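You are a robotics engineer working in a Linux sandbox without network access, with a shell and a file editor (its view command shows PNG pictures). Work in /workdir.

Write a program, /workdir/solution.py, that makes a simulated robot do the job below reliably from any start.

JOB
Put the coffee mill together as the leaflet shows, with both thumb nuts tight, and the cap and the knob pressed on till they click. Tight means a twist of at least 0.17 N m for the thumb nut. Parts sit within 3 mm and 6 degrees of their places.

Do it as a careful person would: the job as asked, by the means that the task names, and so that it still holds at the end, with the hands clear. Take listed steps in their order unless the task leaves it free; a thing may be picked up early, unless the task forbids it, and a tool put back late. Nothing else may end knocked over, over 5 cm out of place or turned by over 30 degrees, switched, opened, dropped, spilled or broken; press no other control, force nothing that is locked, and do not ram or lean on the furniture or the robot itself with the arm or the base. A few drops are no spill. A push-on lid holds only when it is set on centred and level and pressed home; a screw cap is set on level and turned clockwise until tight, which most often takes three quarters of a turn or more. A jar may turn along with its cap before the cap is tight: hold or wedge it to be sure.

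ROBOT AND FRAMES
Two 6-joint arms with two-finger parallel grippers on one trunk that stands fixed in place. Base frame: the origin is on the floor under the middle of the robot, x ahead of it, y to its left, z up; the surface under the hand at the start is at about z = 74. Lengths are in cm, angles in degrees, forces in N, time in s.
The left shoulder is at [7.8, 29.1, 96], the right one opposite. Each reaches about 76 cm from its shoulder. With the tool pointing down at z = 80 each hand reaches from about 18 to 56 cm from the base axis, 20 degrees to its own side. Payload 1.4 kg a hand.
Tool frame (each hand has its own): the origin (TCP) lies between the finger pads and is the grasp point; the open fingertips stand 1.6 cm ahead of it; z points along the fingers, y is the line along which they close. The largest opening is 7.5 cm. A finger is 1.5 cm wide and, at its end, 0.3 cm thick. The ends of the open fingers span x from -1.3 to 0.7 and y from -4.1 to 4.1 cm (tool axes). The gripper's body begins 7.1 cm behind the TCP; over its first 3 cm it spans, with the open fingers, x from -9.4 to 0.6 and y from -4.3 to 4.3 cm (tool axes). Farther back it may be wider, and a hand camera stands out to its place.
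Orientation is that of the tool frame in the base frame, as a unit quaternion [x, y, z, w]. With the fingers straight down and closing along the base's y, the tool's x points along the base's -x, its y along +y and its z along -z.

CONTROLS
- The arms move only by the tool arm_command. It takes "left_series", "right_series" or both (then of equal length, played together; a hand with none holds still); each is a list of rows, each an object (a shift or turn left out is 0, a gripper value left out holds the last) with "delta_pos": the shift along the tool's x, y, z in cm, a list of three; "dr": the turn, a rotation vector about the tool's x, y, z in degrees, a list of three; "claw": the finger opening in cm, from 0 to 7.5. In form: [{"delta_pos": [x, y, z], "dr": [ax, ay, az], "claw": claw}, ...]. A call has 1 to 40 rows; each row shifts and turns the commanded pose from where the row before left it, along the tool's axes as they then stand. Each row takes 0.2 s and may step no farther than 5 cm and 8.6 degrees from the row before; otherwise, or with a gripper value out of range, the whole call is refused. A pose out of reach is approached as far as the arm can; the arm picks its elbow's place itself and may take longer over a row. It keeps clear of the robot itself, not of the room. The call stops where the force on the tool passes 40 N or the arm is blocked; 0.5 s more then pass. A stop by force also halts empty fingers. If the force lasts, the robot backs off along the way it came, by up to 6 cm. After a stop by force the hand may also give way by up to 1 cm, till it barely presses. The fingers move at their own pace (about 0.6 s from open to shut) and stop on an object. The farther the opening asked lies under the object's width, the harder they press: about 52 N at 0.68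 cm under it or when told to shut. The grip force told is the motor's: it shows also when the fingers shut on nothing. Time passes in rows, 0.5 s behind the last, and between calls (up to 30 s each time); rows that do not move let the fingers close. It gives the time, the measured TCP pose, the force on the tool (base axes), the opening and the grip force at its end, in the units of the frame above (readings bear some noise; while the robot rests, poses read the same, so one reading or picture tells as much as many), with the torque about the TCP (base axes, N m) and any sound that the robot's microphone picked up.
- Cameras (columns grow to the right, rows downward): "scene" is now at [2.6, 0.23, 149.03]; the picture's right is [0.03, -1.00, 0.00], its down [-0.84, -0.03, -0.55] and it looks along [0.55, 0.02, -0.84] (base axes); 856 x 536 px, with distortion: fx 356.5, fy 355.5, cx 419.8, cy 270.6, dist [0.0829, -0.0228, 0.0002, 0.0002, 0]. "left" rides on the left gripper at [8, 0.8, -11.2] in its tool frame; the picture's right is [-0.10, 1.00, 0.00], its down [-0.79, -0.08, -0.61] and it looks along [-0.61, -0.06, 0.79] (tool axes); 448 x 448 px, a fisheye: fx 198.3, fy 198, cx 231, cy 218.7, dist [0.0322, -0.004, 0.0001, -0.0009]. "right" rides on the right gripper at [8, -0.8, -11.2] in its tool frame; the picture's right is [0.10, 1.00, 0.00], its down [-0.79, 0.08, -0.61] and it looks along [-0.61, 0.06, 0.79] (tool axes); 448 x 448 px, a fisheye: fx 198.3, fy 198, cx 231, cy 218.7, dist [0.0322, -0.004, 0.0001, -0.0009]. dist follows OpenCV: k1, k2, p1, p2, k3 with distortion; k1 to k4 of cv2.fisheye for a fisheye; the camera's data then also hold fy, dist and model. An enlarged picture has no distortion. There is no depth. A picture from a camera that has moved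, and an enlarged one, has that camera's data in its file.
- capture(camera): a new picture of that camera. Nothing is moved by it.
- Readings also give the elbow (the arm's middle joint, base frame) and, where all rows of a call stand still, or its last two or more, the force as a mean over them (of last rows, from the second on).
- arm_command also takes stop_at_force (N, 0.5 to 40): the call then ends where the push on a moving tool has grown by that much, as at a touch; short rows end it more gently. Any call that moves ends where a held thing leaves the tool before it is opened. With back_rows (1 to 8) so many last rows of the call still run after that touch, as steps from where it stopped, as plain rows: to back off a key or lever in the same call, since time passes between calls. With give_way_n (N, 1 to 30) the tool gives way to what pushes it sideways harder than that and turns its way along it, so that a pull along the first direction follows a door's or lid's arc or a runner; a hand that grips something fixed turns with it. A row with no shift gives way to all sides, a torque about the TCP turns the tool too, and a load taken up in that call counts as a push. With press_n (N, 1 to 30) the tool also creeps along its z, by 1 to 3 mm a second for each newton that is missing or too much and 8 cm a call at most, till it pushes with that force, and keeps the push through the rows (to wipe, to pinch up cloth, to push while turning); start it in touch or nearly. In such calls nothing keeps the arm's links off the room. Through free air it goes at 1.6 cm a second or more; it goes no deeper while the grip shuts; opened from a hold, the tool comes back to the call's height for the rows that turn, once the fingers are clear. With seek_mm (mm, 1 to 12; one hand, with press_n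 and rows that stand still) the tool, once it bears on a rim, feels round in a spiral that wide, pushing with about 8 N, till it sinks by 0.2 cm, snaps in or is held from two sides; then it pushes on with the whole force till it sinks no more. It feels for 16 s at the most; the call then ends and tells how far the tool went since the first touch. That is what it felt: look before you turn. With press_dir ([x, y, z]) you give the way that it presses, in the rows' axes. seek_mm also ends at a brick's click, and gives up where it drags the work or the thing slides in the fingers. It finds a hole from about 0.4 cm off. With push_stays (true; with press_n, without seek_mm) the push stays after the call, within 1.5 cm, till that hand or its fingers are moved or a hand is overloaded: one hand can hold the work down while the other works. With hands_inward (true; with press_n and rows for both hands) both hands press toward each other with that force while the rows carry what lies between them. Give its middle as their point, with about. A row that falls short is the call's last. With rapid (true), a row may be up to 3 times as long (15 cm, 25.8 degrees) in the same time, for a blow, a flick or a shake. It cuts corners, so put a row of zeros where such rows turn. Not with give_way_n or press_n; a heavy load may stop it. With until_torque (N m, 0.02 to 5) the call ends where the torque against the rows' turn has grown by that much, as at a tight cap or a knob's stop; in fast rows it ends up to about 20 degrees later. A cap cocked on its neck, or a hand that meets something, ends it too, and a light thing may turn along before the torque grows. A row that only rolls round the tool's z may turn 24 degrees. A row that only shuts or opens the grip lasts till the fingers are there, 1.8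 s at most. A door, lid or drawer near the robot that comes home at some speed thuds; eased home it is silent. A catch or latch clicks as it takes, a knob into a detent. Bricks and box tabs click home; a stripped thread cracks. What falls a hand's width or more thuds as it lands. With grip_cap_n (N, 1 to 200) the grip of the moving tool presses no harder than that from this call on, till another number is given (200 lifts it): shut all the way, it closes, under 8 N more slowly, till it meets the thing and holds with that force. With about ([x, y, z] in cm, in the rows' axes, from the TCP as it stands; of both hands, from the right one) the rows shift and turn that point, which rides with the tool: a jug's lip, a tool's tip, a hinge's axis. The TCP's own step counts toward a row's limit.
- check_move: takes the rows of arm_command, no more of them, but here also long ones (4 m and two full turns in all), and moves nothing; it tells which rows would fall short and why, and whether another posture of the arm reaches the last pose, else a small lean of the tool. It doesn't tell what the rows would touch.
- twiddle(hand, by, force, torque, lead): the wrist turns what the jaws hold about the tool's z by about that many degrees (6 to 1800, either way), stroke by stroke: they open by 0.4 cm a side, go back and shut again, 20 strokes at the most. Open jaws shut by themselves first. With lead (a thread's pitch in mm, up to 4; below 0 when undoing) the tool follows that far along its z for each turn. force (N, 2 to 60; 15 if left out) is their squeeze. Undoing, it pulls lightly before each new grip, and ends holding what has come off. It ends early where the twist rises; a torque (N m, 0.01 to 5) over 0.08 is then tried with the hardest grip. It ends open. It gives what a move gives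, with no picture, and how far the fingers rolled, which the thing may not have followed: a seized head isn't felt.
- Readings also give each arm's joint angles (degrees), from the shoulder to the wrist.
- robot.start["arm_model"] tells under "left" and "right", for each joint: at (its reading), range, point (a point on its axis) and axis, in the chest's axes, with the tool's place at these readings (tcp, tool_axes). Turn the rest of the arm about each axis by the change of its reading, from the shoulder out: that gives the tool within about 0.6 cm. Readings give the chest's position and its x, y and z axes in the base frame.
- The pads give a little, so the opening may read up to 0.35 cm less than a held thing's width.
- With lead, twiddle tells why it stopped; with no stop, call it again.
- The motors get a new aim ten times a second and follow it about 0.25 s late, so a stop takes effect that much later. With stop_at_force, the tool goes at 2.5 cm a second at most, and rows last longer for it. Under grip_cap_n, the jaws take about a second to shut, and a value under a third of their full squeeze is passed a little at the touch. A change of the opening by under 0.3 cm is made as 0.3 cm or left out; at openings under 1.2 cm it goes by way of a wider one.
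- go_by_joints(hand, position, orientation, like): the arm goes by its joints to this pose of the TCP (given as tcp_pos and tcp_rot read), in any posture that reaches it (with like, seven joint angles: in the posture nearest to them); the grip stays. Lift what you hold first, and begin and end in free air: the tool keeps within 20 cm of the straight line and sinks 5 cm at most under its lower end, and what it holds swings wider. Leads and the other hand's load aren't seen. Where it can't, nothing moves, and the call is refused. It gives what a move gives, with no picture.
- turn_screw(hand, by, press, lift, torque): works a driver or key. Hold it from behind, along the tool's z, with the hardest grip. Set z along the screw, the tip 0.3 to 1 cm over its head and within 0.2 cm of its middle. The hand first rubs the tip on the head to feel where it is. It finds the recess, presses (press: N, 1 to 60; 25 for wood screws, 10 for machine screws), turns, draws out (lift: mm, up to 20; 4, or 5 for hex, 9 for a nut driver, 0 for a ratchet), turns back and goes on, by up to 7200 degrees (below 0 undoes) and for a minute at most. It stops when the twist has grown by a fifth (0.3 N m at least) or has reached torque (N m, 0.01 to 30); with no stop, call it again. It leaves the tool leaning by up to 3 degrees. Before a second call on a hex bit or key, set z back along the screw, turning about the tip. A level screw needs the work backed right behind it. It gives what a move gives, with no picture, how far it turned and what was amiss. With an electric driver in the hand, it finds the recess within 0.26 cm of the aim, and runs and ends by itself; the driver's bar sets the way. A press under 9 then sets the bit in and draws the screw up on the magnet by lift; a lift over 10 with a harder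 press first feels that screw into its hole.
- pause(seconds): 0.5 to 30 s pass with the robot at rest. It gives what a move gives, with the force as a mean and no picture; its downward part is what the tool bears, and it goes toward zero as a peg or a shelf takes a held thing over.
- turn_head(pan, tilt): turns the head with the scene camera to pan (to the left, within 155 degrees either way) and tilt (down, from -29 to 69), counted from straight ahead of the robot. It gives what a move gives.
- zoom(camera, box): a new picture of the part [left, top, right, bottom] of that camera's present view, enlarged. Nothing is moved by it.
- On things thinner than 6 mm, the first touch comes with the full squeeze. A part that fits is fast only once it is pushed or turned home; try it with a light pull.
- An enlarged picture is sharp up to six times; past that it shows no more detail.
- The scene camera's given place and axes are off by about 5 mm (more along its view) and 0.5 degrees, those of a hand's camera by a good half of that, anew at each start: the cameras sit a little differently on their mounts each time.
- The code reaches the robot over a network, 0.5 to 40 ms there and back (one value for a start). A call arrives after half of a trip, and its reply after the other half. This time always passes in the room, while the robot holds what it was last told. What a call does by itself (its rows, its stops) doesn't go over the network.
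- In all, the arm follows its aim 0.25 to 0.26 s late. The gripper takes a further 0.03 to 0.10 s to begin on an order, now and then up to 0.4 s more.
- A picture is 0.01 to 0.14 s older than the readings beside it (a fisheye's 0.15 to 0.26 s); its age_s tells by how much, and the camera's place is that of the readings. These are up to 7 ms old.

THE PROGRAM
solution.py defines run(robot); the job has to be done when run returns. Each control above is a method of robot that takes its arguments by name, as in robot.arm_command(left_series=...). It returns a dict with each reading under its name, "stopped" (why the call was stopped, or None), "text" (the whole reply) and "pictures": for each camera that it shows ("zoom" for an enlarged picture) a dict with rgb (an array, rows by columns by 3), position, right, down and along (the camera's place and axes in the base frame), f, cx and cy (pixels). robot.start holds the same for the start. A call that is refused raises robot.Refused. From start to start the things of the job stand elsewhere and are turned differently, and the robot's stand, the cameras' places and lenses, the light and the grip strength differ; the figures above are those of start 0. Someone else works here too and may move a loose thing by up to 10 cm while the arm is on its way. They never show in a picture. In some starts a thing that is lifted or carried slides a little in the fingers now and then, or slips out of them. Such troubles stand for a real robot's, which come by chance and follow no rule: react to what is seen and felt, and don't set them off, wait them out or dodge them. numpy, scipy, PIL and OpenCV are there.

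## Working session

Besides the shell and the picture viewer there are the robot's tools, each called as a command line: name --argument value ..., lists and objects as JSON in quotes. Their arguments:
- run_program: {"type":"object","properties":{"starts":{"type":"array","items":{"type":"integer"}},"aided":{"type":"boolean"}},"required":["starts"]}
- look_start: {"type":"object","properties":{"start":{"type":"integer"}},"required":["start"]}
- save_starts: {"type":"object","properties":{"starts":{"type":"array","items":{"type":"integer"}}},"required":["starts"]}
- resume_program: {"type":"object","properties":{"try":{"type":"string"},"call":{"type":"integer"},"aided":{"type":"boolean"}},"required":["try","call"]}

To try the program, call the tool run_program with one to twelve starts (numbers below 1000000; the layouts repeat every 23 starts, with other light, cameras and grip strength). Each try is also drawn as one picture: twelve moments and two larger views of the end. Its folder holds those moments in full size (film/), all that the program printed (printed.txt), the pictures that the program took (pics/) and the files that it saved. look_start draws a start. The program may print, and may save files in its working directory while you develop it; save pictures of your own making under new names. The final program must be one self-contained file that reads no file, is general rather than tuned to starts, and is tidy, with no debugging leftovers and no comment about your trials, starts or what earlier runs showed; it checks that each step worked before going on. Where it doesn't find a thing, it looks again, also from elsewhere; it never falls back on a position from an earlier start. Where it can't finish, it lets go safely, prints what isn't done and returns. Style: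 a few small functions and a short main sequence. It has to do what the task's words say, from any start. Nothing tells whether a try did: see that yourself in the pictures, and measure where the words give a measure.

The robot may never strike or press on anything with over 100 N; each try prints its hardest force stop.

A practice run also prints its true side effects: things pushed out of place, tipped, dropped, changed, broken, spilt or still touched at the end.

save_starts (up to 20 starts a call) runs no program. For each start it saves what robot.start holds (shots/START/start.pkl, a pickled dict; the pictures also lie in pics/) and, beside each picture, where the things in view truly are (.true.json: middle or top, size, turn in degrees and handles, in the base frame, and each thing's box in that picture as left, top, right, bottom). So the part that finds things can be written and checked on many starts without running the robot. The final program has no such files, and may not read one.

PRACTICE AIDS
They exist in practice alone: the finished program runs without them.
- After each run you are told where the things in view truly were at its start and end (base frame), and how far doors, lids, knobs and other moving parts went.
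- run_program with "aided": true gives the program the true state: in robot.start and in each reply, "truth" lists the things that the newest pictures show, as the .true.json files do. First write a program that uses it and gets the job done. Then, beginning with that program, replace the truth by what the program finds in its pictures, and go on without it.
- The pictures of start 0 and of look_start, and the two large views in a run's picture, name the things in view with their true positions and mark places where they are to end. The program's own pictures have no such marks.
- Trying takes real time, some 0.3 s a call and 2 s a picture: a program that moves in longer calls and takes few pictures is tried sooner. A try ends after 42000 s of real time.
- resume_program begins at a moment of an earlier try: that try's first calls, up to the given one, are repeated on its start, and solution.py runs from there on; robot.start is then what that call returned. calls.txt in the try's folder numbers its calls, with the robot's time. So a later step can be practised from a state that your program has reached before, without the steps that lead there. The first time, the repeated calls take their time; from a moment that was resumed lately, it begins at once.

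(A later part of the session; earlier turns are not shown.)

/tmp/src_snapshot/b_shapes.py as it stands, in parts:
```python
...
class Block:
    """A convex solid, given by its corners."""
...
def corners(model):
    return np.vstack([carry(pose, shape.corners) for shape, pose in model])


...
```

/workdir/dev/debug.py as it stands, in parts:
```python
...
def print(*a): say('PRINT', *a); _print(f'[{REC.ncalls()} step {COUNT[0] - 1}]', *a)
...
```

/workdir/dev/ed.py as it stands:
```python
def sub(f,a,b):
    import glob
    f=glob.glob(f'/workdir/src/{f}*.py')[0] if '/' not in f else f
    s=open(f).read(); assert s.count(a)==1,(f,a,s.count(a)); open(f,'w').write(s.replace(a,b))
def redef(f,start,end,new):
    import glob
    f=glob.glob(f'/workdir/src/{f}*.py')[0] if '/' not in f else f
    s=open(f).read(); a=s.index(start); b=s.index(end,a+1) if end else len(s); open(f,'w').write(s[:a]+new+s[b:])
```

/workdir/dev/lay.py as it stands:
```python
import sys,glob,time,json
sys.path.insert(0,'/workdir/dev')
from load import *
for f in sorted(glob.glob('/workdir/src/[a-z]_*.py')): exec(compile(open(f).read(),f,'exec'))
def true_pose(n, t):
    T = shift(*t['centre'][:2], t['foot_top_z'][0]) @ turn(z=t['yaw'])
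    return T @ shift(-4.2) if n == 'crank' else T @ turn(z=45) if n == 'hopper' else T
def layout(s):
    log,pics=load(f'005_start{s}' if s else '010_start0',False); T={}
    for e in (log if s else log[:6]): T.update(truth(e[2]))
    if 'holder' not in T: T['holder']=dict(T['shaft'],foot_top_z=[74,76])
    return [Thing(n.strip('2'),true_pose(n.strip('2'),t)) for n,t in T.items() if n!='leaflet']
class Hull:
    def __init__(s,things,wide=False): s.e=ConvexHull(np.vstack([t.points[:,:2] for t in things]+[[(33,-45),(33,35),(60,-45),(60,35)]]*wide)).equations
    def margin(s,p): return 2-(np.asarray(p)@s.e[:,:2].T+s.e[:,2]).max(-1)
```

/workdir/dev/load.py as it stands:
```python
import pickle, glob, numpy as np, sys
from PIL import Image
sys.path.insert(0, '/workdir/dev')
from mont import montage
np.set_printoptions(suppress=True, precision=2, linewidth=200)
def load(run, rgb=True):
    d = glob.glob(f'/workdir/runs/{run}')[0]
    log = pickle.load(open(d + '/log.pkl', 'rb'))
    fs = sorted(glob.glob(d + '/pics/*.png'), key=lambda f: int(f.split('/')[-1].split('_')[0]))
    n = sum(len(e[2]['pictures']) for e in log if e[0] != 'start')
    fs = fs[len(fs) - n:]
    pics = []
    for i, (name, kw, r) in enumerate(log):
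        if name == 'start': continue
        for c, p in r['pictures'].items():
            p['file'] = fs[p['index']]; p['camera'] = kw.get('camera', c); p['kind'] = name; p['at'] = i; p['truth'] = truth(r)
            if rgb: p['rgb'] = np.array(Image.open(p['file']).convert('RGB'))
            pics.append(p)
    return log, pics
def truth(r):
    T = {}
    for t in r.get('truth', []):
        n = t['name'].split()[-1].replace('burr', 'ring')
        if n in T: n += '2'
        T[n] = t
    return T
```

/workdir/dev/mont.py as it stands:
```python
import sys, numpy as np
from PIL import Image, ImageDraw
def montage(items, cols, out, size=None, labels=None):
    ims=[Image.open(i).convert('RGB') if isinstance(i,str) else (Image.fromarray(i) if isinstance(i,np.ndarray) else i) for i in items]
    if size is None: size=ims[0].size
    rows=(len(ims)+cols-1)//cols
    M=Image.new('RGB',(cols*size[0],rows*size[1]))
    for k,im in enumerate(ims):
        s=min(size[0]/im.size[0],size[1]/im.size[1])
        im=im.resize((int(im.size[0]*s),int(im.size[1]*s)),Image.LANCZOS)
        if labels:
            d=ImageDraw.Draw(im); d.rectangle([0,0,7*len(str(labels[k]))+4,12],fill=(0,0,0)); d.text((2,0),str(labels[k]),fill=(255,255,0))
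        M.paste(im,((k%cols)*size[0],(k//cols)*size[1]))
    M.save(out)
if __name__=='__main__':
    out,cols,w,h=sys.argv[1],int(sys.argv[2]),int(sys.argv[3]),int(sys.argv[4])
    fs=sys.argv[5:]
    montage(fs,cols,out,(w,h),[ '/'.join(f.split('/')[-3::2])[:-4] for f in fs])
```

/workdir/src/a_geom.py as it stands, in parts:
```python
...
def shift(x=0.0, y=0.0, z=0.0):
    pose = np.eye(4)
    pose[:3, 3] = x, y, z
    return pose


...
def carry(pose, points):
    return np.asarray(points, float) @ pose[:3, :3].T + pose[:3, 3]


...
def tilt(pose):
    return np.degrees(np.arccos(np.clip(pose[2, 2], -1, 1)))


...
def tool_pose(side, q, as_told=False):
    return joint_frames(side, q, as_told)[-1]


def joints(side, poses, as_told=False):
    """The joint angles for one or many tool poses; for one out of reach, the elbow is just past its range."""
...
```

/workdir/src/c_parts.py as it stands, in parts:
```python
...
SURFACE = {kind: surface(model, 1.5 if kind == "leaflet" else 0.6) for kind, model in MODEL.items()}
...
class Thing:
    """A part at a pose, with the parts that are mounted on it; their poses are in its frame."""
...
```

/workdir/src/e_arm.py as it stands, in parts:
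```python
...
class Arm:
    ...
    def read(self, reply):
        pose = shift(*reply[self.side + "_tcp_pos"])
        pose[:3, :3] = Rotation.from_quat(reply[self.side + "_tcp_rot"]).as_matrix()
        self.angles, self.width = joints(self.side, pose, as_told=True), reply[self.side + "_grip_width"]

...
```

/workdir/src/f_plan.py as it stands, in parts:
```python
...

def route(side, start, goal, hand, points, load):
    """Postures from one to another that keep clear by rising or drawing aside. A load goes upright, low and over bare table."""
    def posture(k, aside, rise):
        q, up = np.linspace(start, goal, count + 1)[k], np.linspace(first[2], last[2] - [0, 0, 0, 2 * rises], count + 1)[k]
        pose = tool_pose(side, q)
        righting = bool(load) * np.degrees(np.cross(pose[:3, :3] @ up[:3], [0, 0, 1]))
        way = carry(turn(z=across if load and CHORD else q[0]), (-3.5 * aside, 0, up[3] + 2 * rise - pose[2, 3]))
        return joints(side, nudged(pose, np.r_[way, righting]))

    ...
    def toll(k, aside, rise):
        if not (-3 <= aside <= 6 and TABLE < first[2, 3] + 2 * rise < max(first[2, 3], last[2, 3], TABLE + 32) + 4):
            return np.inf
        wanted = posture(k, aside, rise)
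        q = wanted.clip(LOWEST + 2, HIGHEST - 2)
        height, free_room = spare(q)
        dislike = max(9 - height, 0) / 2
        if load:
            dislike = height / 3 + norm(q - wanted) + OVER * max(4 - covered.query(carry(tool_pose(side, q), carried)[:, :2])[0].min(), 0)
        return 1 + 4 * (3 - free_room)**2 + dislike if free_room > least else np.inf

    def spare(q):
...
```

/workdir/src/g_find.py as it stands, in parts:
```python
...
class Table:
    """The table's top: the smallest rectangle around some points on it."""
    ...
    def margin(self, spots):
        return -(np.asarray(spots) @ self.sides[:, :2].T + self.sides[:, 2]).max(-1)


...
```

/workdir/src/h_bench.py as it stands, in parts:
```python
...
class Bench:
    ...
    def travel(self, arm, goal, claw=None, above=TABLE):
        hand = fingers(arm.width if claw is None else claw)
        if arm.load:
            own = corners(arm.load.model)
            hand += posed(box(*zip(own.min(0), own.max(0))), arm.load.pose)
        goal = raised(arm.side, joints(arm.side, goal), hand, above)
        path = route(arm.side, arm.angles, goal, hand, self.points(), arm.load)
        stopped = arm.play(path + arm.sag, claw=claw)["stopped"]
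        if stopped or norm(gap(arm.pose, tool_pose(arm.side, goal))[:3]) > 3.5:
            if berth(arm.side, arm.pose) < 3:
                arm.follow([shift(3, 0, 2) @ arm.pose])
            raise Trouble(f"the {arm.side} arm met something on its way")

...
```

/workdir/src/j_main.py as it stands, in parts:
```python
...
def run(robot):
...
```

```bash
cd /workdir && cat > tmp/t21.py <<'E'
import sys,os; os.chdir('/workdir/dev'); sys.path.insert(0,'.')
from lay import *
import lay
rec=sum((pickle.load(open(f'/workdir/tmp/routes{c}.pkl','rb')) for c in 'ab'),[])
for lay.CHORD,lay.OVER in eval(sys.argv[1]):
    n=o=m=0; T=[]; h=0; edge=0
    for side,start,goal,hand,points,load,oth,mill in rec:
        load=Thing(*load); t=time.time(); path=route(side,start,goal,[(Block(c),p) for c,p in hand],points,load); T.append(time.time()-t)
        a,b=KDTree(oth[:,:2]),KDTree(mill[:,:2])
        for q in path[:-3]:
            p=carry(tool_pose(side,q),load.points); n+=1; o+=a.query(p[:,:2])[0].min()<1; m+=b.query(p[:,:2])[0].min()<1; h+=p[:,2].min()-74; edge+=p[:,0].mean()<27
    print(lay.CHORD,lay.OVER,'routes',len(rec),'rows',n,'over parts',o,'over mill',m,'near edge',edge,'mean h',round(h/n,1),'time',np.round([np.mean(T),max(T)],1),flush=True)
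E
sleep 240; cat tmp/o1.txt tmp/o2.txt | cut -c1-260
```

```text
0 0 [40.  2.] 20 Rdrawer> Lslide Rshaft Rring Lhopper Lnut Lnut Llid Rspacer Rcrank Rcap Rknob Rdrawer | sim 1204 calls 428 pics 117 cpu 161 MB 129 []
2 0 [50. -0.] -130 Lslide Rshaft Rring Lhopper Lnut Lnut Llid Rspacer Rcrank* Rcap Rknob Rdrawer> Ldrawer | sim 1243 calls 452 pics 116 cpu 190 MB 162 []
9 0 [50. -4.] -130 Rring> Rhopper> Llid> Rdrawer> Rslide Rshaft Rring Rhopper Lnut Rnut Llid Rspacer Rcrank Rcap> Rcap Rknob Rdrawer | sim 1391 calls 497 pics 130 cpu 239 MB 174 []
5 0 [ 36. -16.] -10 Rdrawer*> Rnut> Rslide Rshaft Rring Rhopper Rnut Rnut Rlid Rspacer Rcrank Rcap Rknob Rdrawer | sim 1183 calls 428 pics 118 cpu 162 MB 189 []
1 0 [50.  4.] -140 Rring> Lspacer> Rnut> Lslide Rshaft Rring Lhopper Lnut Rnut Llid Lspacer Rcrank Lcap Rknob Ldrawer | sim 1300 calls 471 pics 122 cpu 177 MB 155 []
4 0 [50. -4.] -130 Lhopper> Rslide Rshaft Rring Lhopper Lnut Lnut> Rnut Llid Rspacer Rcrank Rcap Rknob Ldrawer | sim 1247 calls 458 pics 118 cpu 189 MB 201 []
7 0 [36.  8.] 30 Rdrawer> Lslide Rshaft Rring Lhopper Rnut Lnut Llid Lspacer Rcrank Rcap Lknob Rdrawer | sim 1176 calls 423 pics 115 cpu 153 MB 201 []
11 0 [ 38. -14.] -20 Rcrank> Rslide Rshaft Rring Rhopper Lnut Lnut Llid Rspacer Rcrank Lcap Rknob Ldrawer> Rdrawer | sim 1260 calls 439 pics 123 cpu 200 MB 201 []
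```

```bash
cd /workdir && (python tmp/t21.py '[(0,0),(0,3)]' > tmp/o1.txt 2>&1 & python tmp/t21.py '[(1,3)]' > tmp/o2.txt 2>&1; wait); cat tmp/o1.txt tmp/o2.txt | cut -c1-260
```

```text
Still running in the background as job /tmp/bash_jobs.1000/d2ef8d6f371e (pid 13964).
```

```bash
cd /workdir; sleep 120; cat tmp/o1.txt tmp/o2.txt | cut -c1-260; pgrep -fa t21
```

```text
0 0 routes 129 rows 3890 over parts 553 over mill 1007 near edge 90 mean h 9.8 time [ 6.9 18.4]
```

```bash
cd /workdir && kill -- -$(cat /tmp/bash_jobs.1000/d2ef8d6f371e/pid); python - <<'E'
import sys; sys.path.insert(0,'dev')
from ed import *
redef('b','def clearance(',None,'''def close_to(corners, points, reach):
    """Those of the points that lie within a reach of the box around some corners."""
    for axis in 2, 1, 0:
        points = points[(points[:, axis] > corners[:, axis].min() - reach) & (points[:, axis] < corners[:, axis].max() + reach)]
    return points


def clearance(blocks, pose, points):
    """How far the nearest point stays from a model of blocks at a pose; 3 cm at the most."""
    points, least = close_to(corners(blocks), carry(inv(pose), points), 3), 3.0
    for block, local in blocks if len(points) else ():
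        own = close_to(block.corners, carry(inv(local), points), least)
        least = (own @ block.planes[:, :3].T + block.planes[:, 3]).max(1).min(initial=least)
    return least


''')
E
cat > tmp/t22.py <<'E'
import sys,os; os.chdir('/workdir/dev'); sys.path.insert(0,'.')
from lay import *
import lay,cProfile,pstats
rec=pickle.load(open(f'/workdir/tmp/routesa.pkl','rb'))[:12:2]
lay.CHORD,lay.OVER=1,3
def f():
    for side,start,goal,hand,points,load,oth,mill in rec:
        t=time.time(); route(side,start,goal,[(Block(c),p) for c,p in hand],points,Thing(*load)); print(len(points),round(time.time()-t,1))
cProfile.run('f()','/tmp/p'); pstats.Stats('/tmp/p').sort_stats('cumtime').print_stats(16)
E
python tmp/t22.py | cut -c1-130
```

```text
12395 3.3
13752 3.4
13966 4.3
13966 3.8
13658 4.6
13804 4.7
Fri Jan  1 10:24:02 2027    /tmp/p

         11601256 function calls in 24.177 seconds

   Ordered by: cumulative time
   List reduced from 213 to 16 due to restriction <16>

   ncalls  tottime  percall  cumtime  percall filename:lineno(function)
        1    0.000    0.000   24.177   24.177 {built-in method builtins.exec}
        1    0.000    0.000   24.177   24.177 <string>:1(<module>)
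        1    0.002    0.002   24.177   24.177 /workdir/tmp/t22.py:6(f)
        6    0.006    0.001   24.165    4.028 /workdir/src/f_plan.py:274(route)
        6    0.860    0.143   24.060    4.010 /workdir/src/f_plan.py:258(cheapest_path)
    12102    0.183    0.000   22.498    0.002 /workdir/src/f_plan.py:283(toll)
    10056    0.053    0.000   14.370    0.001 /workdir/src/f_plan.py:295(spare)
    10056    0.025    0.000   12.311    0.001 /workdir/src/f_plan.py:126(room)
    20118    0.026    0.000   11.119    0.001 {built-in method builtins.min}
    40224    0.033    0.000   11.093    0.000 /workdir/src/f_plan.py:129(<genexpr>)
    30168    0.275    0.000   11.061    0.000 /workdir/src/b_shapes.py:136(clearance)
    10127    0.226    0.000    4.996    0.000 /workdir/src/f_plan.py:276(posture)
    40438    0.830    0.000    4.971    0.000 /workdir/src/a_geom.py:105(joint_frames)
   191822    4.898    0.000    4.961    0.000 /workdir/src/a_geom.py:51(carry)
    60999    3.781    0.000    4.588    0.000 /workdir/src/b_shapes.py:129(close_to)
    30382    0.044    0.000    3.843    0.000 /workdir/src/a_geom.py:115(tool_pose)
```

```bash
cd /workdir && sed -i "s/for c in 'ab'),\[\])/for c in 'ab'),[])[::2]/" tmp/t21.py && (timeout 560 python tmp/t21.py '[(0,0),(0,3)]' > tmp/o1.txt 2>&1 & timeout 560 python tmp/t21.py '[(1,3),(1,1.2)]' > tmp/o2.txt 2>&1; wait); cat tmp/o1.txt tmp/o2.txt | cut -c1-260
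```

```text
0 0 routes 65 rows 1930 over parts 262 over mill 487 near edge 16 mean h 9.6 time [1.9 4.7]
0 3 routes 65 rows 2171 over parts 74 over mill 435 near edge 56 mean h 9.8 time [2.6 6.2]
1 3 routes 65 rows 2137 over parts 52 over mill 360 near edge 74 mean h 9.2 time [2.6 5.9]
1 1.2 routes 65 rows 2083 over parts 68 over mill 350 near edge 67 mean h 9.0 time [2.5 5.6]
```

```bash
cd /workdir && python - <<'E'
import sys; sys.path.insert(0,'dev')
from ed import *
sub('f','hand, points, load):','hand, points, load, table):')
sub('f','''        dislike = max(9 - height, 0) / 2
        if load:
            dislike = height / 3 + norm(q - wanted) + OVER * max(4 - covered.query(carry(tool_pose(side, q), carried)[:, :2])[0].min(), 0)
        return 1 + 4 * (3 - free_room)**2 + dislike if free_room > least else np.inf
''','''        dislike = height / 3 + norm(q - wanted) + OVER * max(4 - bare(q), 0) if load else max(9 - height, 0) / 2
        return 1 + 4 * (3 - free_room)**2 + dislike if free_room > least else np.inf

    def bare(q):
        below = carry(tool_pose(side, q), carried)[:, :2]
        return min(covered.query(below, distance_upper_bound=4)[0].min(), table.margin(below.mean(0)) - 2)
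''')
sub('h','self.points(), arm.load)','self.points(), arm.load, self.table)')
sub('/workdir/tmp/t21.py','load=Thing(*load); t=','tab=Table.__new__(Table); tab.sides=min(TB.values(),key=lambda x:norm(carry(x[1],SURFACE["leaflet"])[-1]-points,axis=1).min())[0]; load=Thing(*load); t=')
sub('/workdir/tmp/t21.py','points,load); T','points,load,tab); T')
sub('/workdir/tmp/t21.py','edge+=p[:,0].mean()<27','edge+=tab.margin(p[:,:2].mean(0))<2')
sub('/workdir/tmp/t21.py','import lay\n','import lay\nTB=pickle.load(open("/workdir/dev/tables.pkl","rb"))\n')
E
(timeout 560 python tmp/t21.py '[(0,0)]' > tmp/o1.txt 2>&1 & timeout 560 python tmp/t21.py '[(1,2)]' > tmp/o2.txt 2>&1; wait); cat tmp/o1.txt tmp/o2.txt | cut -c1-260
```

```text
0 0 routes 65 rows 1930 over parts 262 over mill 487 near edge 25 mean h 9.6 time [1.9 4.8]
1 2 routes 65 rows 2089 over parts 67 over mill 369 near edge 7 mean h 9.2 time [2.5 5.9]
```

```bash
cd /workdir && python - <<'E'
import sys; sys.path.insert(0,'dev')
from ed import *
sub('f','OVER * max','2 * max')
sub('f','if load and CHORD else','if load else')
E
grep -h "Trouble" runs/03[0-9]*/printed.txt runs/04*/printed.txt | sed 's/^\[[^]]*\] //' | sort | uniq -c | sort -rn | head -40; grep -c FEEL runs/037*/log.txt runs/039*/log.txt | tr '\n' ' '; for f in runs/037*/log.txt runs/039*/log.txt runs/041*/log.txt; do awk '/STEP/{s=$4} /FEEL/{split($1,a,"["); c=a[2]} /found at/{split($1,a,"["); printf "%s:%d ", s, a[2]-c} /does not go on/{printf "%s:X ", s}' $f; echo -n "| "; done
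```

```text
     28 Trouble: the left arm met something on its way
     11 Trouble: the hand did not get to its place
     10 Trouble: the nut is nowhere to be seen
      7 Trouble: the left arm finds no free way
      7 Trouble: the crank does not go on
      6 Trouble: the spacer is not where it should be
      6 Trouble: the nut is not where it should be
      6 Trouble: the cap is nowhere to be seen
      5 Trouble: the nut slipped out of the fingers
      4 Trouble: the fingers came out of the case
      3 Trouble: the hopper is nowhere to be seen
      3 Trouble: the hopper does not go on
      3 Trouble: the drawer does not go on
      3 Trouble: the crank is not where it should be
      3 Trouble: the case is not where it should be
      3 Trouble: the cap did not click
      2 Trouble: the shaft has been moved
      2 Trouble: the shaft does not go on
      2 Trouble: the hopper slipped out of the fingers
      2 Trouble: the hopper is not where it should be
      2 Trouble: the hopper has been moved
      2 Trouble: the crank does not sit right
      1 Trouble: the shaft slipped out of the fingers
      1 Trouble: the ring slipped out of the fingers
      1 Trouble: the ring has been moved
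      1 Trouble: the right arm met something on its way
      1 Trouble: the nut has been moved
      1 Trouble: the nut does not sit right
      1 Trouble: the nut does not go on
      1 Trouble: the lid slipped out of the fingers
      1 Trouble: the fingers did not get down to the spacer
      1 Trouble: the fingers did not get down to the cap
      1 Trouble: the drawer slipped out of the fingers
      1 Trouble: the drawer does not sit right
      1 Trouble: the crank slipped out of the fingers
      1 Trouble: the case does not follow the hand
      1 Trouble: the cap is not where it should be
      1 Trouble: TEST LAID shaft [59.0, -33.0] tilt 96 axis -120
      1 Trouble: TEST LAID shaft [56.0, -24.0] tilt 96 axis -120
      1 Trouble: TEST LAID shaft [56.0, -12.0] tilt 96 axis -90
runs/039_start207/log.txt:0 runs/039_start208/log.txt:3 runs/039_start210/log.txt:13 runs/039_start215/log.txt:0 runs/039_start74/log.txt:1 runs/039_start76/log.txt:2 runs/039_start78/log.txt:0 runs/039_start81/log.txt:0 runs/039_start98/log.txt:3 | | 3:1 5:1 7:1 | 7:1 16:3 16:1 16:6 16:1 16:2 16:1 16:2 16:1 16:1 16:1 16:1 16:X | | 7:1 | 7:1 16:1 | | | 7:1 16:1 16:1 | 5:4 | 3:1 4:1 5:1 7:6 12:1 | 3:1 4:1 5:1 7:10 | 4:1 5:4 7:1 11:X 11:X 11:X 11:X 11:X 11:X 11:13 11:X | 4:9 4:X | 3:1 4:1 | 5:1 12:1 | | 16:X 16:3 | grep: runs/037*/log.txt: No such file or directory
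awk: fatal: cannot open file `runs/037*/log.txt' for reading: No such file or directory
```

```bash
cd /workdir && grep -A70 "STEP 16" runs/041_start78/log.txt | cut -c1-110 | sed 's/\] \[[-0-9].*//' | head -64; echo; grep -B8 -A3 "step 13\|STEP 13" runs/041_start207/log.txt | cut -c1-230 | sed 's/\] \[[-0-9].*//'; grep -A200 "STEP 13" runs/041_start207/log.txt | grep "follow\|PRINT\|>>" | awk 'NR%4==0 || /PRINT|>>/' | cut -c1-140
```

```text
[605 1488s] STEP 16 the drawer
[605 1488s] pick left drawer [41.12  4.71 74.01] lean 46 w 6.29 q [-18.00  46.00  96.00  37.00  46.00  89.00]
[607 1496s]   watch l drawer 0.87 [ 0.44 -0.07 -0.12  0.09  0.15  0.03
[608 1500s]     ease settle [-0.02 -0.03  0.02  0.00 -0.14 -0.07]
[609 1500s]   watch l drawer 0.69 [ 0.01  0.04 -0.02  0.57 -0.05  0.26
[610 1504s]     ease reach_down [-0.14  0.02 -0.05 -0.05  0.04 -0.04]
[611 1505s]     grip (0,) 6.33
[613 1508s]   see_load l drawer 0.76 [-0.23  0.28  0.02  0.13  0.47 -1.54] 
[615 1514s]   watch l case 0.80 [-0.00 -0.61  0.20 -0.19 -0.43 -3.00
[617 1518s]   watch l case 0.82 [ 0.16 -0.03  0.10 -0.53 -0.22  1.91
[618 1521s]     ease settle [-0.18  0.32 -0.39  0.80  0.37 -0.01]
[619 1524s]     ease settle [ 0.04 -0.02  0.01 -0.32  0.00  0.20]
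[620 1524s]   see_load l drawer 0.79 [-0.00 -0.03 -0.02  0.07 -0.26 -0.07] 
[621 1524s]   watch l case 0.81 [ 0.21  0.05  0.10 -0.55 -0.21  0.60
[622 1527s]     ease settle [ 0.04 -0.15  0.14 -0.16 -0.13  0.02]
[623 1529s]     ease settle [-0.11  0.08 -0.13  0.27  0.11 -0.07]
[624 1532s]     ease settle [-0.07  0.02 -0.16  0.01  0.21 -0.03]
[625 1534s]     ease settle [-0.17  0.08 -0.11  0.01  0.21 -0.03]
[626 1537s]     ease slide_home [-0.03  0.54 -0.02  0.88  0.78  0.45]
[627 1540s]     ease slide_home [-0.12  1.84  0.07  2.49  2.89  1.01]
[627 1540s]   FEEL at [ 0.12 -0.13  6.92]
[644 1608s] PRINT Trouble: the drawer does not go on
[654 1647s] SURVEY case(43.6,-30.2,-179) leaflet(55.0,-32.7,-42) holder(34.7,-16.3,46) missing []
[657 1675s]   watch l case 0.76 [-0.01 -0.40  0.39 -0.51 -0.06 -1.71
[659 1679s]   watch l case 0.83 [ 0.00  0.15  0.08 -0.45  0.23  1.12
[660 1682s]     ease settle [-0.03 -0.07  0.08  0.14 -0.07 -0.23]
[661 1682s]   see_load l drawer 0.77 [ 0.04 -0.17  0.18 -2.58 -0.12  0.25] 
[662 1682s]   watch l case 0.82 [-0.00 -0.05  0.03 -0.37  0.10  0.23
[663 1686s]     ease settle [ 0.10  0.05  0.08 -0.02 -0.02  0.15]
[664 1688s]     ease settle [ 0.03  0.02  0.01  0.16 -0.04  0.08]
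[665 1691s]     ease slide_home [ 0.05  0.62 -0.05  1.03  0.41  0.78]
[666 1694s]     ease slide_home [-0.09  1.80  0.07  2.44  2.35  1.45]
[666 1694s]   FEEL at [ 0.03 -0.13  6.92]
[669 1707s]   found at [ 0.44 -0.16  6.55]
[670 1710s]     ease slide_home [ 0.09  0.15 -0.02  0.16  0.02  0.30]
[671 1713s]     ease slide_home [0.11 0.14 0.03 0.20 0.13 0.17]
[672 1716s]     ease slide_home [ 0.17  0.35  0.06  0.40  0.28 -0.33]
[673 1719s]     ease slide_home [ 0.12  0.55  0.10  0.58  0.46 -0.31]
[676 1724s]   check_seated l drawer 0.89 [ 0.05  0.42 -0.14  2.31  0.50  1.25] 
[676 1724s]   TRUE case [ 0.07 -0.03  0.34 -0.68] shaft[0.0, 0.0, 5.4]y-2t0 ring[0.0, 0.0, 7.9]y-81t0 hopper[-
[676 1724s] STEP 17 shutting it
[679 1745s]   watch r case 0.70 [-0.02  0.09  0.28 -0.51 -0.15 -0.59
[681 1749s]   watch r case 0.72 [-0.03  0.03  0.04  0.00  0.08  0.02
[682 1752s]     ease settle [-0.04 -0.07 -0.03 -0.06 -0.02  0.23]
[683 1757s]     ease shut_drawer [ 0.09  0.68 -0.11  1.35 -0.40  0.14]
[687 1765s]   watch r case 0.68 [ 0.11 -0.05  0.15 -0.17 -0.22  0.05
[689 1768s]   watch r case 0.74 [-0.02 -0.04 -0.02 -0.33 -0.23 -0.18
[690 1768s]   check_seated r drawer 0.78 [-0.11  0.14  0.10  0.52 -0.08  0.29] 
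[690 1768s]   TRUE case [ 0.12 -0.16  0.27 -0.10] shaft[0.0, 0.0, 5.4]y-2t0 ring[0.0, 0.0, 7.9]y-81t0 hopper[-

[559 1686s]     ease settle [ 0.02 -0.05  0.04  0.00  0.07  0.28]
[560 1688s]     ease slide_home [ 0.08  0.19  0.44  0.41 -0.57 -0.14]
[561 1690s]     ease slide_home [ 0.28  0.32  0.73  0.99 -0.97 -0.17]
[561 1690s]   FEEL at [-0.46  0.02  0.84]
[562 1695s]   found at [ 0.43 -0.12  0.05]
[563 1697s]     ease slide_home [ 0.02  0.07  0.22  0.46 -0.33  0.18]
[566 1700s]   check_seated r cap 0.83 [-0.38 -0.13  0.11  0.34 -1.00  0.00] 
[566 1700s]   TRUE case [-0.66  0.19  0.37 -0.50] shaft[0.1, 0.1, 5.4]y1t1 ring[0.1, 0.1, 7.9]y122t0 hopper[0.1, 0.1, 9.7]y-135t0 lid[0.2, 0.1, 13.9]y-43t0 spacer[0.2, 0.1, 15.6]y113t0 crank[0.2, 0.1, 15.6]y1t7 nut[-5.0, -5.0, 10.
[566 1700s] STEP 13 pressing it on
[569 1719s]   watch l case 0.63 [-0.29 -0.15  0.11  0.74  0.41  0.60
[570 1722s]     ease settle [-0.00  0.02  0.11 -0.44 -0.08 -0.26]
[571 1722s]   watch l case 0.61 [-0.10  0.31  0.01  0.73  0.56  0.37
[577 1733s]     follow 2 [ 0.30 -0.35 -1.87 -0.09  0.23 -0.31] -0.06 [5.0, -2.5, 7.7] 0.35
[581 1737s]     follow 2 [ 0.59 -0.44 -3.21 -0.45  0.52 -0.84] 0.04 [4.4, -2.8, 15.7] 0.35
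[585 1742s]   >> stopped in row 3 (left hand): the arm was blocked (hand on something outside); the commanded pose is now the measured one
[587 1745s] PRINT Trouble: the cap did not click
[606 1788s]     follow 2 [ 0.13 -0.04 -0.52  0.30  0.31 -0.28] 0.04 [0.6, -0.5, 3.5] 0.32
[610 1792s]     follow 2 [ 0.69 -0.46 -2.40 -0.00  0.11 -0.26] -0.04 [3.6, -0.4, 12.2] 0.35
[614 1796s]     follow 2 [ 1.08 -0.63 -3.99 -0.45  0.42 -0.58] -0.03 [7.0, -2.4, 20.0] 0.41
[616 1799s]   >> stopped in row 3 (left hand): the arm was blocked (hand on something outside); the commanded pose is now the measured one
[618 1802s] PRINT Trouble: the cap did not click
[637 1841s]     follow 2 [ 0.43 -0.45 -1.58 -0.09  0.24 -0.31] 0.01 [2.6, -1.3, 7.4] 0.32
[641 1846s]     follow 2 [ 0.71 -0.57 -3.13 -0.52  0.39 -0.74] 0.03 [5.4, -1.6, 15.0] 0.35
[645 1850s]   >> stopped in row 3 (left hand): the arm was blocked (hand on something outside); the commanded pose is now the measured one
[647 1854s] PRINT Trouble: the cap did not click
[666 1895s]     follow 2 [ 0.17 -0.16 -0.76  0.18  0.11 -0.05] -0.01 [-0.7, 0.1, 2.1] 0.32
[670 1899s]     follow 2 [ 0.61 -0.50 -2.25 -0.00  0.11 -0.26] 0.01 [4.4, -0.9, 12.0] 0.35
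[672 1902s]   >> heard: snap
```

```bash
cd /workdir && for f in runs/*/log.txt; do awk -v f=$f '/STEP/{s=$4} s==13 && /follow/{n++; l=$0} s==13 && /heard: snap/{print f, n+1, substr(l,index(l,"follow")); exit}' $f; done | cut -c1-140
```

```text
runs/029_start7/log.txt 4 follow 2 [-0.21 -0.33 -0.21 -0.45  1.07 -0.79] 0.04 [0.2, 0.4, 9.6] 0.2
runs/030_start1/log.txt 7 follow 2 [ 0.65 -0.46 -1.71 -0.44 -0.39  0.10] 0.01 [3.4, -3.0, 12.5] 0.31
runs/031_start3/log.txt 9 follow 2 [ 1.11 -0.69 -3.01 -0.04 -0.33  0.18] 0.01 [6.4, -3.8, 14.9] 0.26
runs/036_start25/log.txt 5 follow 2 [ 0.03 -0.02 -0.45  0.11  0.01  0.07] -0.03 [-2.7, 1.0, 12.7] 0.32
runs/036_start27/log.txt 7 follow 2 [ 0.58  0.40 -1.43  0.10  0.14  0.30] 0.0 [3.4, 1.7, 13.2] 0.29
runs/036_start28/log.txt 5 follow 2 [-0.24  0.09 -0.22  0.16  0.84  0.16] 0.02 [-3.2, -0.9, 13.1] 0.17
runs/036_start29/log.txt 9 follow 2 [ 0.29  0.12 -2.00 -0.69  0.73 -0.21] 0.02 [0.1, 1.9, 19.1] 0.16
runs/036_start9/log.txt 7 follow 2 [ 0.85 -0.51 -1.82 -0.45 -0.93 -0.46] 0.01 [3.8, -0.9, 13.7] 0.26
runs/039_start74/log.txt 4 follow 2 [-0.06 -0.21 -0.17 -0.32 -0.11 -0.09] -0.04 [-3.1, -2.0, 9.2] 0.15
runs/039_start76/log.txt 4 follow 2 [ 0.13  0.19 -0.22  0.90 -0.25  0.48] -0.03 [-1.5, 0.1, 10.3] 0.34
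runs/039_start81/log.txt 5 follow 2 [-0.22 -0.37 -0.32 -0.76  0.92 -0.97] 0.02 [-0.9, 2.4, 12.8] 0.16
runs/039_start98/log.txt 4 follow 2 [ 0.02 -0.12 -0.22 -0.53  0.12 -0.58] 0.02 [-1.8, -1.2, 8.1] 0.32
runs/040_start207/log.txt 5 follow 2 [ 0.07 -0.03 -0.39 -0.29  0.02 -0.24] 0.02 [-0.6, 0.3, 11.2] 0.16
runs/040_start208/log.txt 4 follow 2 [ 0.09  0.20 -0.36  0.53 -0.50  0.18] 0.02 [-1.5, -0.8, 8.8] 0.16
runs/040_start210/log.txt 4 follow 2 [ 0.04 -0.01 -0.26  0.06 -0.02  0.14] -0.02 [-2.2, 0.4, 8.1] 0.32
runs/040_start213/log.txt 10 follow 2 [-0.02 -0.32 -2.64  0.99  1.34 -0.02] 0.03 [2.2, -4.5, 19.3] 0.3
runs/040_start215/log.txt 9 follow 2 [ 0.75 -0.77 -3.70 -0.23  0.57 -0.25] 0.02 [3.1, -3.4, 14.8] 0.36
runs/040_start217/log.txt 5 follow 2 [-0.14  0.13 -0.23  0.47  0.40  0.36] -0.01 [-0.8, -0.1, 13.1] 0.21
runs/040_start218/log.txt 5 follow 2 [-0.23  0.55 -0.29  1.40  1.30  1.33] -0.01 [-1.3, -1.3, 12.3] 0.22
runs/041_start207/log.txt 44 follow 2 [ 0.67 -0.51 -2.48 -0.07  0.12 -0.40] 0.02 [4.1, -1.6, 13.9] 0.35
runs/041_start208/log.txt 6 follow 2 [ 0.10  0.36 -1.86 -0.01  0.79  0.18] -0.01 [1.5, 1.3, 11.1] 0.29
runs/041_start217/log.txt 5 follow 2 [ 0.06 -0.28 -0.28 -1.14 -0.21 -0.56] 0.04 [-0.4, 1.5, 12.6] 0.23
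runs/041_start218/log.txt 5 follow 2 [-0.14  0.58 -0.30  1.31  0.95  1.20] -0.02 [-1.6, -2.2, 12.0] 0.22
runs/041_start78/log.txt 5 follow 2 [ 0.03 -0.26 -0.27 -0.84  0.22 -0.93] 0.03 [-1.1, 0.8, 13.4] 0.32
```

```bash
cd /workdir && ls runs/041_start207/v05[67]* runs/041_start207/v06[0-7]* | tr '\n' ' '; grep -A200 "STEP 13" runs/041_start207/log.txt | grep "watch" | cut -c1-170; python dev/mont.py tmp/a.jpg 3 440 440 runs/041_start207/v0566.jpg runs/041_start207/v0571.jpg $(ls runs/041_start207/v06[56]* | tail -1)
```

```text
runs/041_start207/v0566.jpg runs/041_start207/v0569.jpg runs/041_start207/v0571.jpg runs/041_start207/v0600.jpg runs/041_start207/v0629.jpg runs/041_start207/v0631.jpg runs/041_start207/v0658.jpg runs/041_start207/v0660.jpg [569 1719s]   watch l case 0.63 [-0.29 -0.15  0.11  0.74  0.41  0.60] [0.3, 0.1, 1.3, -1.2, -0.8, 1.9, 0.2, -0.9, 0.3, 0.5, -0.5, -0.0]
[571 1722s]   watch l case 0.61 [-0.10  0.31  0.01  0.73  0.56  0.37] [0.3, 0.2, 1.4, -1.3, -0.8, 1.9, 0.2, -0.8, 0.3, 0.5, -0.5, -0.0]
[598 1772s]   watch l case 0.67 [-0.02 -0.22 -0.04  0.08 -0.36 -0.06] [0.3, 0.2, 1.4, -1.4, -0.8, 1.9, 0.2, -0.8, 0.3, 0.5, -0.5, -0.0]
[600 1775s]   watch l case 0.65 [ 0.19  0.04  0.06 -0.06 -0.36  0.33] [0.3, 0.2, 1.4, -1.4, -0.8, 1.9, 0.2, -0.8, 0.3, 0.5, -0.5, -0.0]
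[629 1828s]   watch l case 0.64 [ 0.02 -0.16 -0.03  0.09 -0.22 -0.04] [0.3, 0.2, 1.4, -1.4, -0.8, 1.9, 0.2, -0.8, 0.3, 0.5, -0.5, -0.0]
[631 1831s]   watch l case 0.61 [ 0.05  0.07 -0.00  0.10 -0.14  0.20] [0.3, 0.2, 1.4, -1.3, -0.8, 1.9, 0.2, -0.8, 0.3, 0.5, -0.5, -0.0]
[658 1879s]   watch l case 0.64 [-0.01 -0.16 -0.01  0.08 -0.08 -0.07] [0.3, 0.2, 1.4, -1.3, -0.7, 1.8, 0.2, -0.8, 0.3, 0.5, -0.5, -0.0]
[660 1882s]   watch l case 0.61 [ 0.07  0.11  0.01  0.09 -0.06  0.10] [0.4, 0.1, 1.4, -1.3, -0.7, 1.8, 0.2, -0.8, 0.3, 0.5, -0.5, -0.0]
```

View /workdir/tmp/a.jpg

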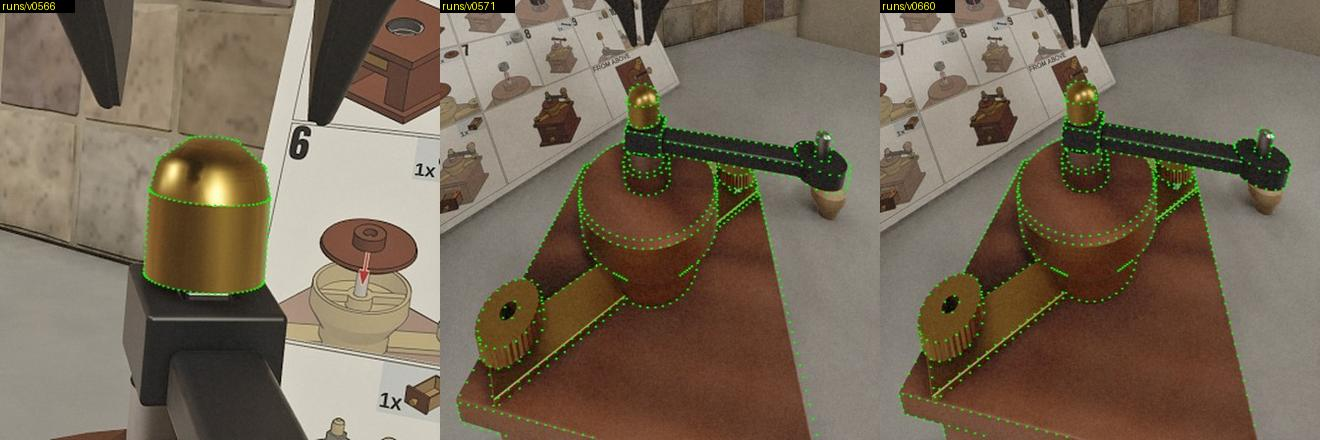

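```bash
cd /workdir && cat > tmp/t23.py <<'E'
import sys,os; os.chdir('/workdir/dev'); sys.path.insert(0,'.')
from lay import *
np.set_printoptions(suppress=True,precision=1,linewidth=200)
for f in sorted(glob.glob('/workdir/runs/0[34]*/log.txt')):
    L=open(f).read().split('\n'); a=[i for i,l in enumerate(L) if 'STEP 13' in l]
    if not a or 'STEP 0' not in L[0]: continue
    cs=[]
    for l in L[a[0]+1:]:
        if 'STEP' in l or 'PRINT' in l: break
        if 'follow' in l: cs.append(int(l[1:].split()[0]))
    if not cs: continue
    log=[e for e in pickle.load(open(f[:-3]+'pkl','rb')) if e[0]!='note']
    side='left' if 'left_series' in log[cs[0]][1] else 'right'
    P=[]
    for c in [cs[0]-1]+cs:
        r=log[c][2]; p=shift(*r[side+'_tcp_pos']); p[:3,:3]=Rotation.from_quat(r[side+'_tcp_rot']).as_matrix(); P.append(p)
    print(f.split('/')[-2],side[0],'lean',round(180-tilt(P[0])),joints(side,P[0],True).round(),'dz',np.array([p[2,3]-P[0][2,3] for p in P[1:7]]),'Fz',np.array([log[c][2][side+'_contact_force'][2] for c in [cs[0]-1]+cs[:6]]).round())
E
python tmp/t23.py
```

```text
030_start1 l lean 38 [-33.  22.  91.  29.   1.   3.] dz [-0.1 -0.2 -0.4 -1.1 -1.5 -1.7] Fz [ 0.  4.  6.  6.  9. 11. 12.]
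031_start3 l lean 40 [-35.  22.  91.  27.   1.   2.] dz [-0.1 -0.2 -0.3 -1.2 -1.7 -2.1] Fz [ 1.  2.  5.  9.  6. 10. 11.]
036_start25 l lean 43 [-32.  32.  75.  30.   1.   6.] dz [-0.1 -0.2 -0.4 -0.5 -0.7] Fz [-1.  4.  5.  8. 13. 15.]
036_start27 r lean 40 [ 30.   8. 109.  22.   2.  -0.] dz [-0.1 -0.1 -0.2 -0.8 -1.1 -1.4] Fz [ 1.  3.  6.  8. 10. 10. 13.]
036_start28 r lean 26 [ 27.  -2. 114.  44.  11.  19.] dz [-0.  -0.1 -0.2 -0.2 -0.3] Fz [ 1.  2.  7. 11. 13. 17.]
036_start29 r lean 41 [ 30.   3. 114.  22.  -4.  -5.] dz [-0.1 -0.2 -0.6 -0.9 -1.  -1.2] Fz [ 0.  3.  6.  7. 10. 12. 14.]
036_start9 l lean 41 [-33.  22.  91.  26.  -2.  -3.] dz [-0.  -0.2 -0.3 -1.1 -1.5 -1.8] Fz [ 1.  3.  6.  8.  9. 11. 14.]
039_start74 r lean 26 [ 23.  -2. 114.  42.  -5. -12.] dz [-0.  -0.1 -0.2 -0.2] Fz [ 1.  4.  8.  9. 14.]
039_start76 l lean 40 [-26.   3. 113.  38.  31.  45.] dz [-0.  -0.1 -0.2 -0.3] Fz [ 1.  4.  7. 10. 14.]
039_start81 l lean 43 [-36.   1. 114.  34. -31. -45.] dz [-0.1 -0.1 -0.2 -0.3 -0.4] Fz [ 0.  3.  7. 10. 13. 16.]
039_start98 r lean 41 [ 27.   3. 113.  25. -18. -21.] dz [-0.1 -0.1 -0.2 -0.4] Fz [-0.  3.  5.  8. 12.]
040_start207 l lean 41 [-33.  25.  86.  28.  -3.  -8.] dz [-0.1 -0.2 -0.3 -0.4 -0.6] Fz [ 1.  3.  6.  9. 11. 17.]
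040_start208 r lean 45 [37. 29. 80. 26. -1. -6.] dz [-0.1 -0.2 -0.3 -1.2] Fz [0. 2. 7. 9. 8.]
040_start210 l lean 40 [-29.  25.  86.  29.   5.   7.] dz [-0.1 -0.2 -0.3 -0.4] Fz [ 0.  4.  4.  8. 12.]
040_start213 l lean 43 [-36.   4. 113.  20.   4.   9.] dz [-0.1 -0.2 -0.3 -1.5 -1.6 -2. ] Fz [-0.  2.  6.  7.  7. 10. 12.]
040_start215 l lean 43 [-35.  32.  75.  29.   0.   2.] dz [-0.1 -0.3 -0.4 -1.8 -2.3 -2.6] Fz [ 1.  2.  4. 10.  7. 10. 12.]
040_start217 r lean 29 [ 28.  -2. 114.  41.  10.  17.] dz [-0.  -0.1 -0.2 -0.2 -0.4] Fz [ 1.  3.  6. 11. 13. 16.]
040_start218 r lean 42 [ 38.   1. 113.  40.  35.  54.] dz [-0.1 -0.1 -0.2 -0.3 -0.4] Fz [-1.  3.  7. 11. 12. 16.]
041_start207 l lean 41 [-33.  25.  87.  27.  -5.  -9.] dz [-0.1 -0.2 -0.3 -1.9 -2.2 -2.4] Fz [-0.  3.  6.  8.  8. 10. 13.]
041_start208 r lean 46 [37. 29. 80. 25. -1. -5.] dz [-0.2 -0.2 -0.4 -1.6 -1.9 -2.3] Fz [ 0.  2.  6.  8.  8. 11. 13.]
041_start217 r lean 35 [ 17.  -2. 115.  43. -26. -47.] dz [-0.  -0.1 -0.2 -0.3 -0.4] Fz [-0.  4.  7. 10. 13. 16.]
041_start218 r lean 42 [ 34.   2. 113.  34.  31.  45.] dz [-0.1 -0.2 -0.2 -0.3 -0.5] Fz [ 0.  3.  6. 11. 12. 18.]
041_start78 r lean 40 [ -7.   2. 115.  30. -24. -31.] dz [-0.1 -0.1 -0.2 -0.3 -0.4] Fz [ 1.  3.  5. 10. 13. 17.]
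```

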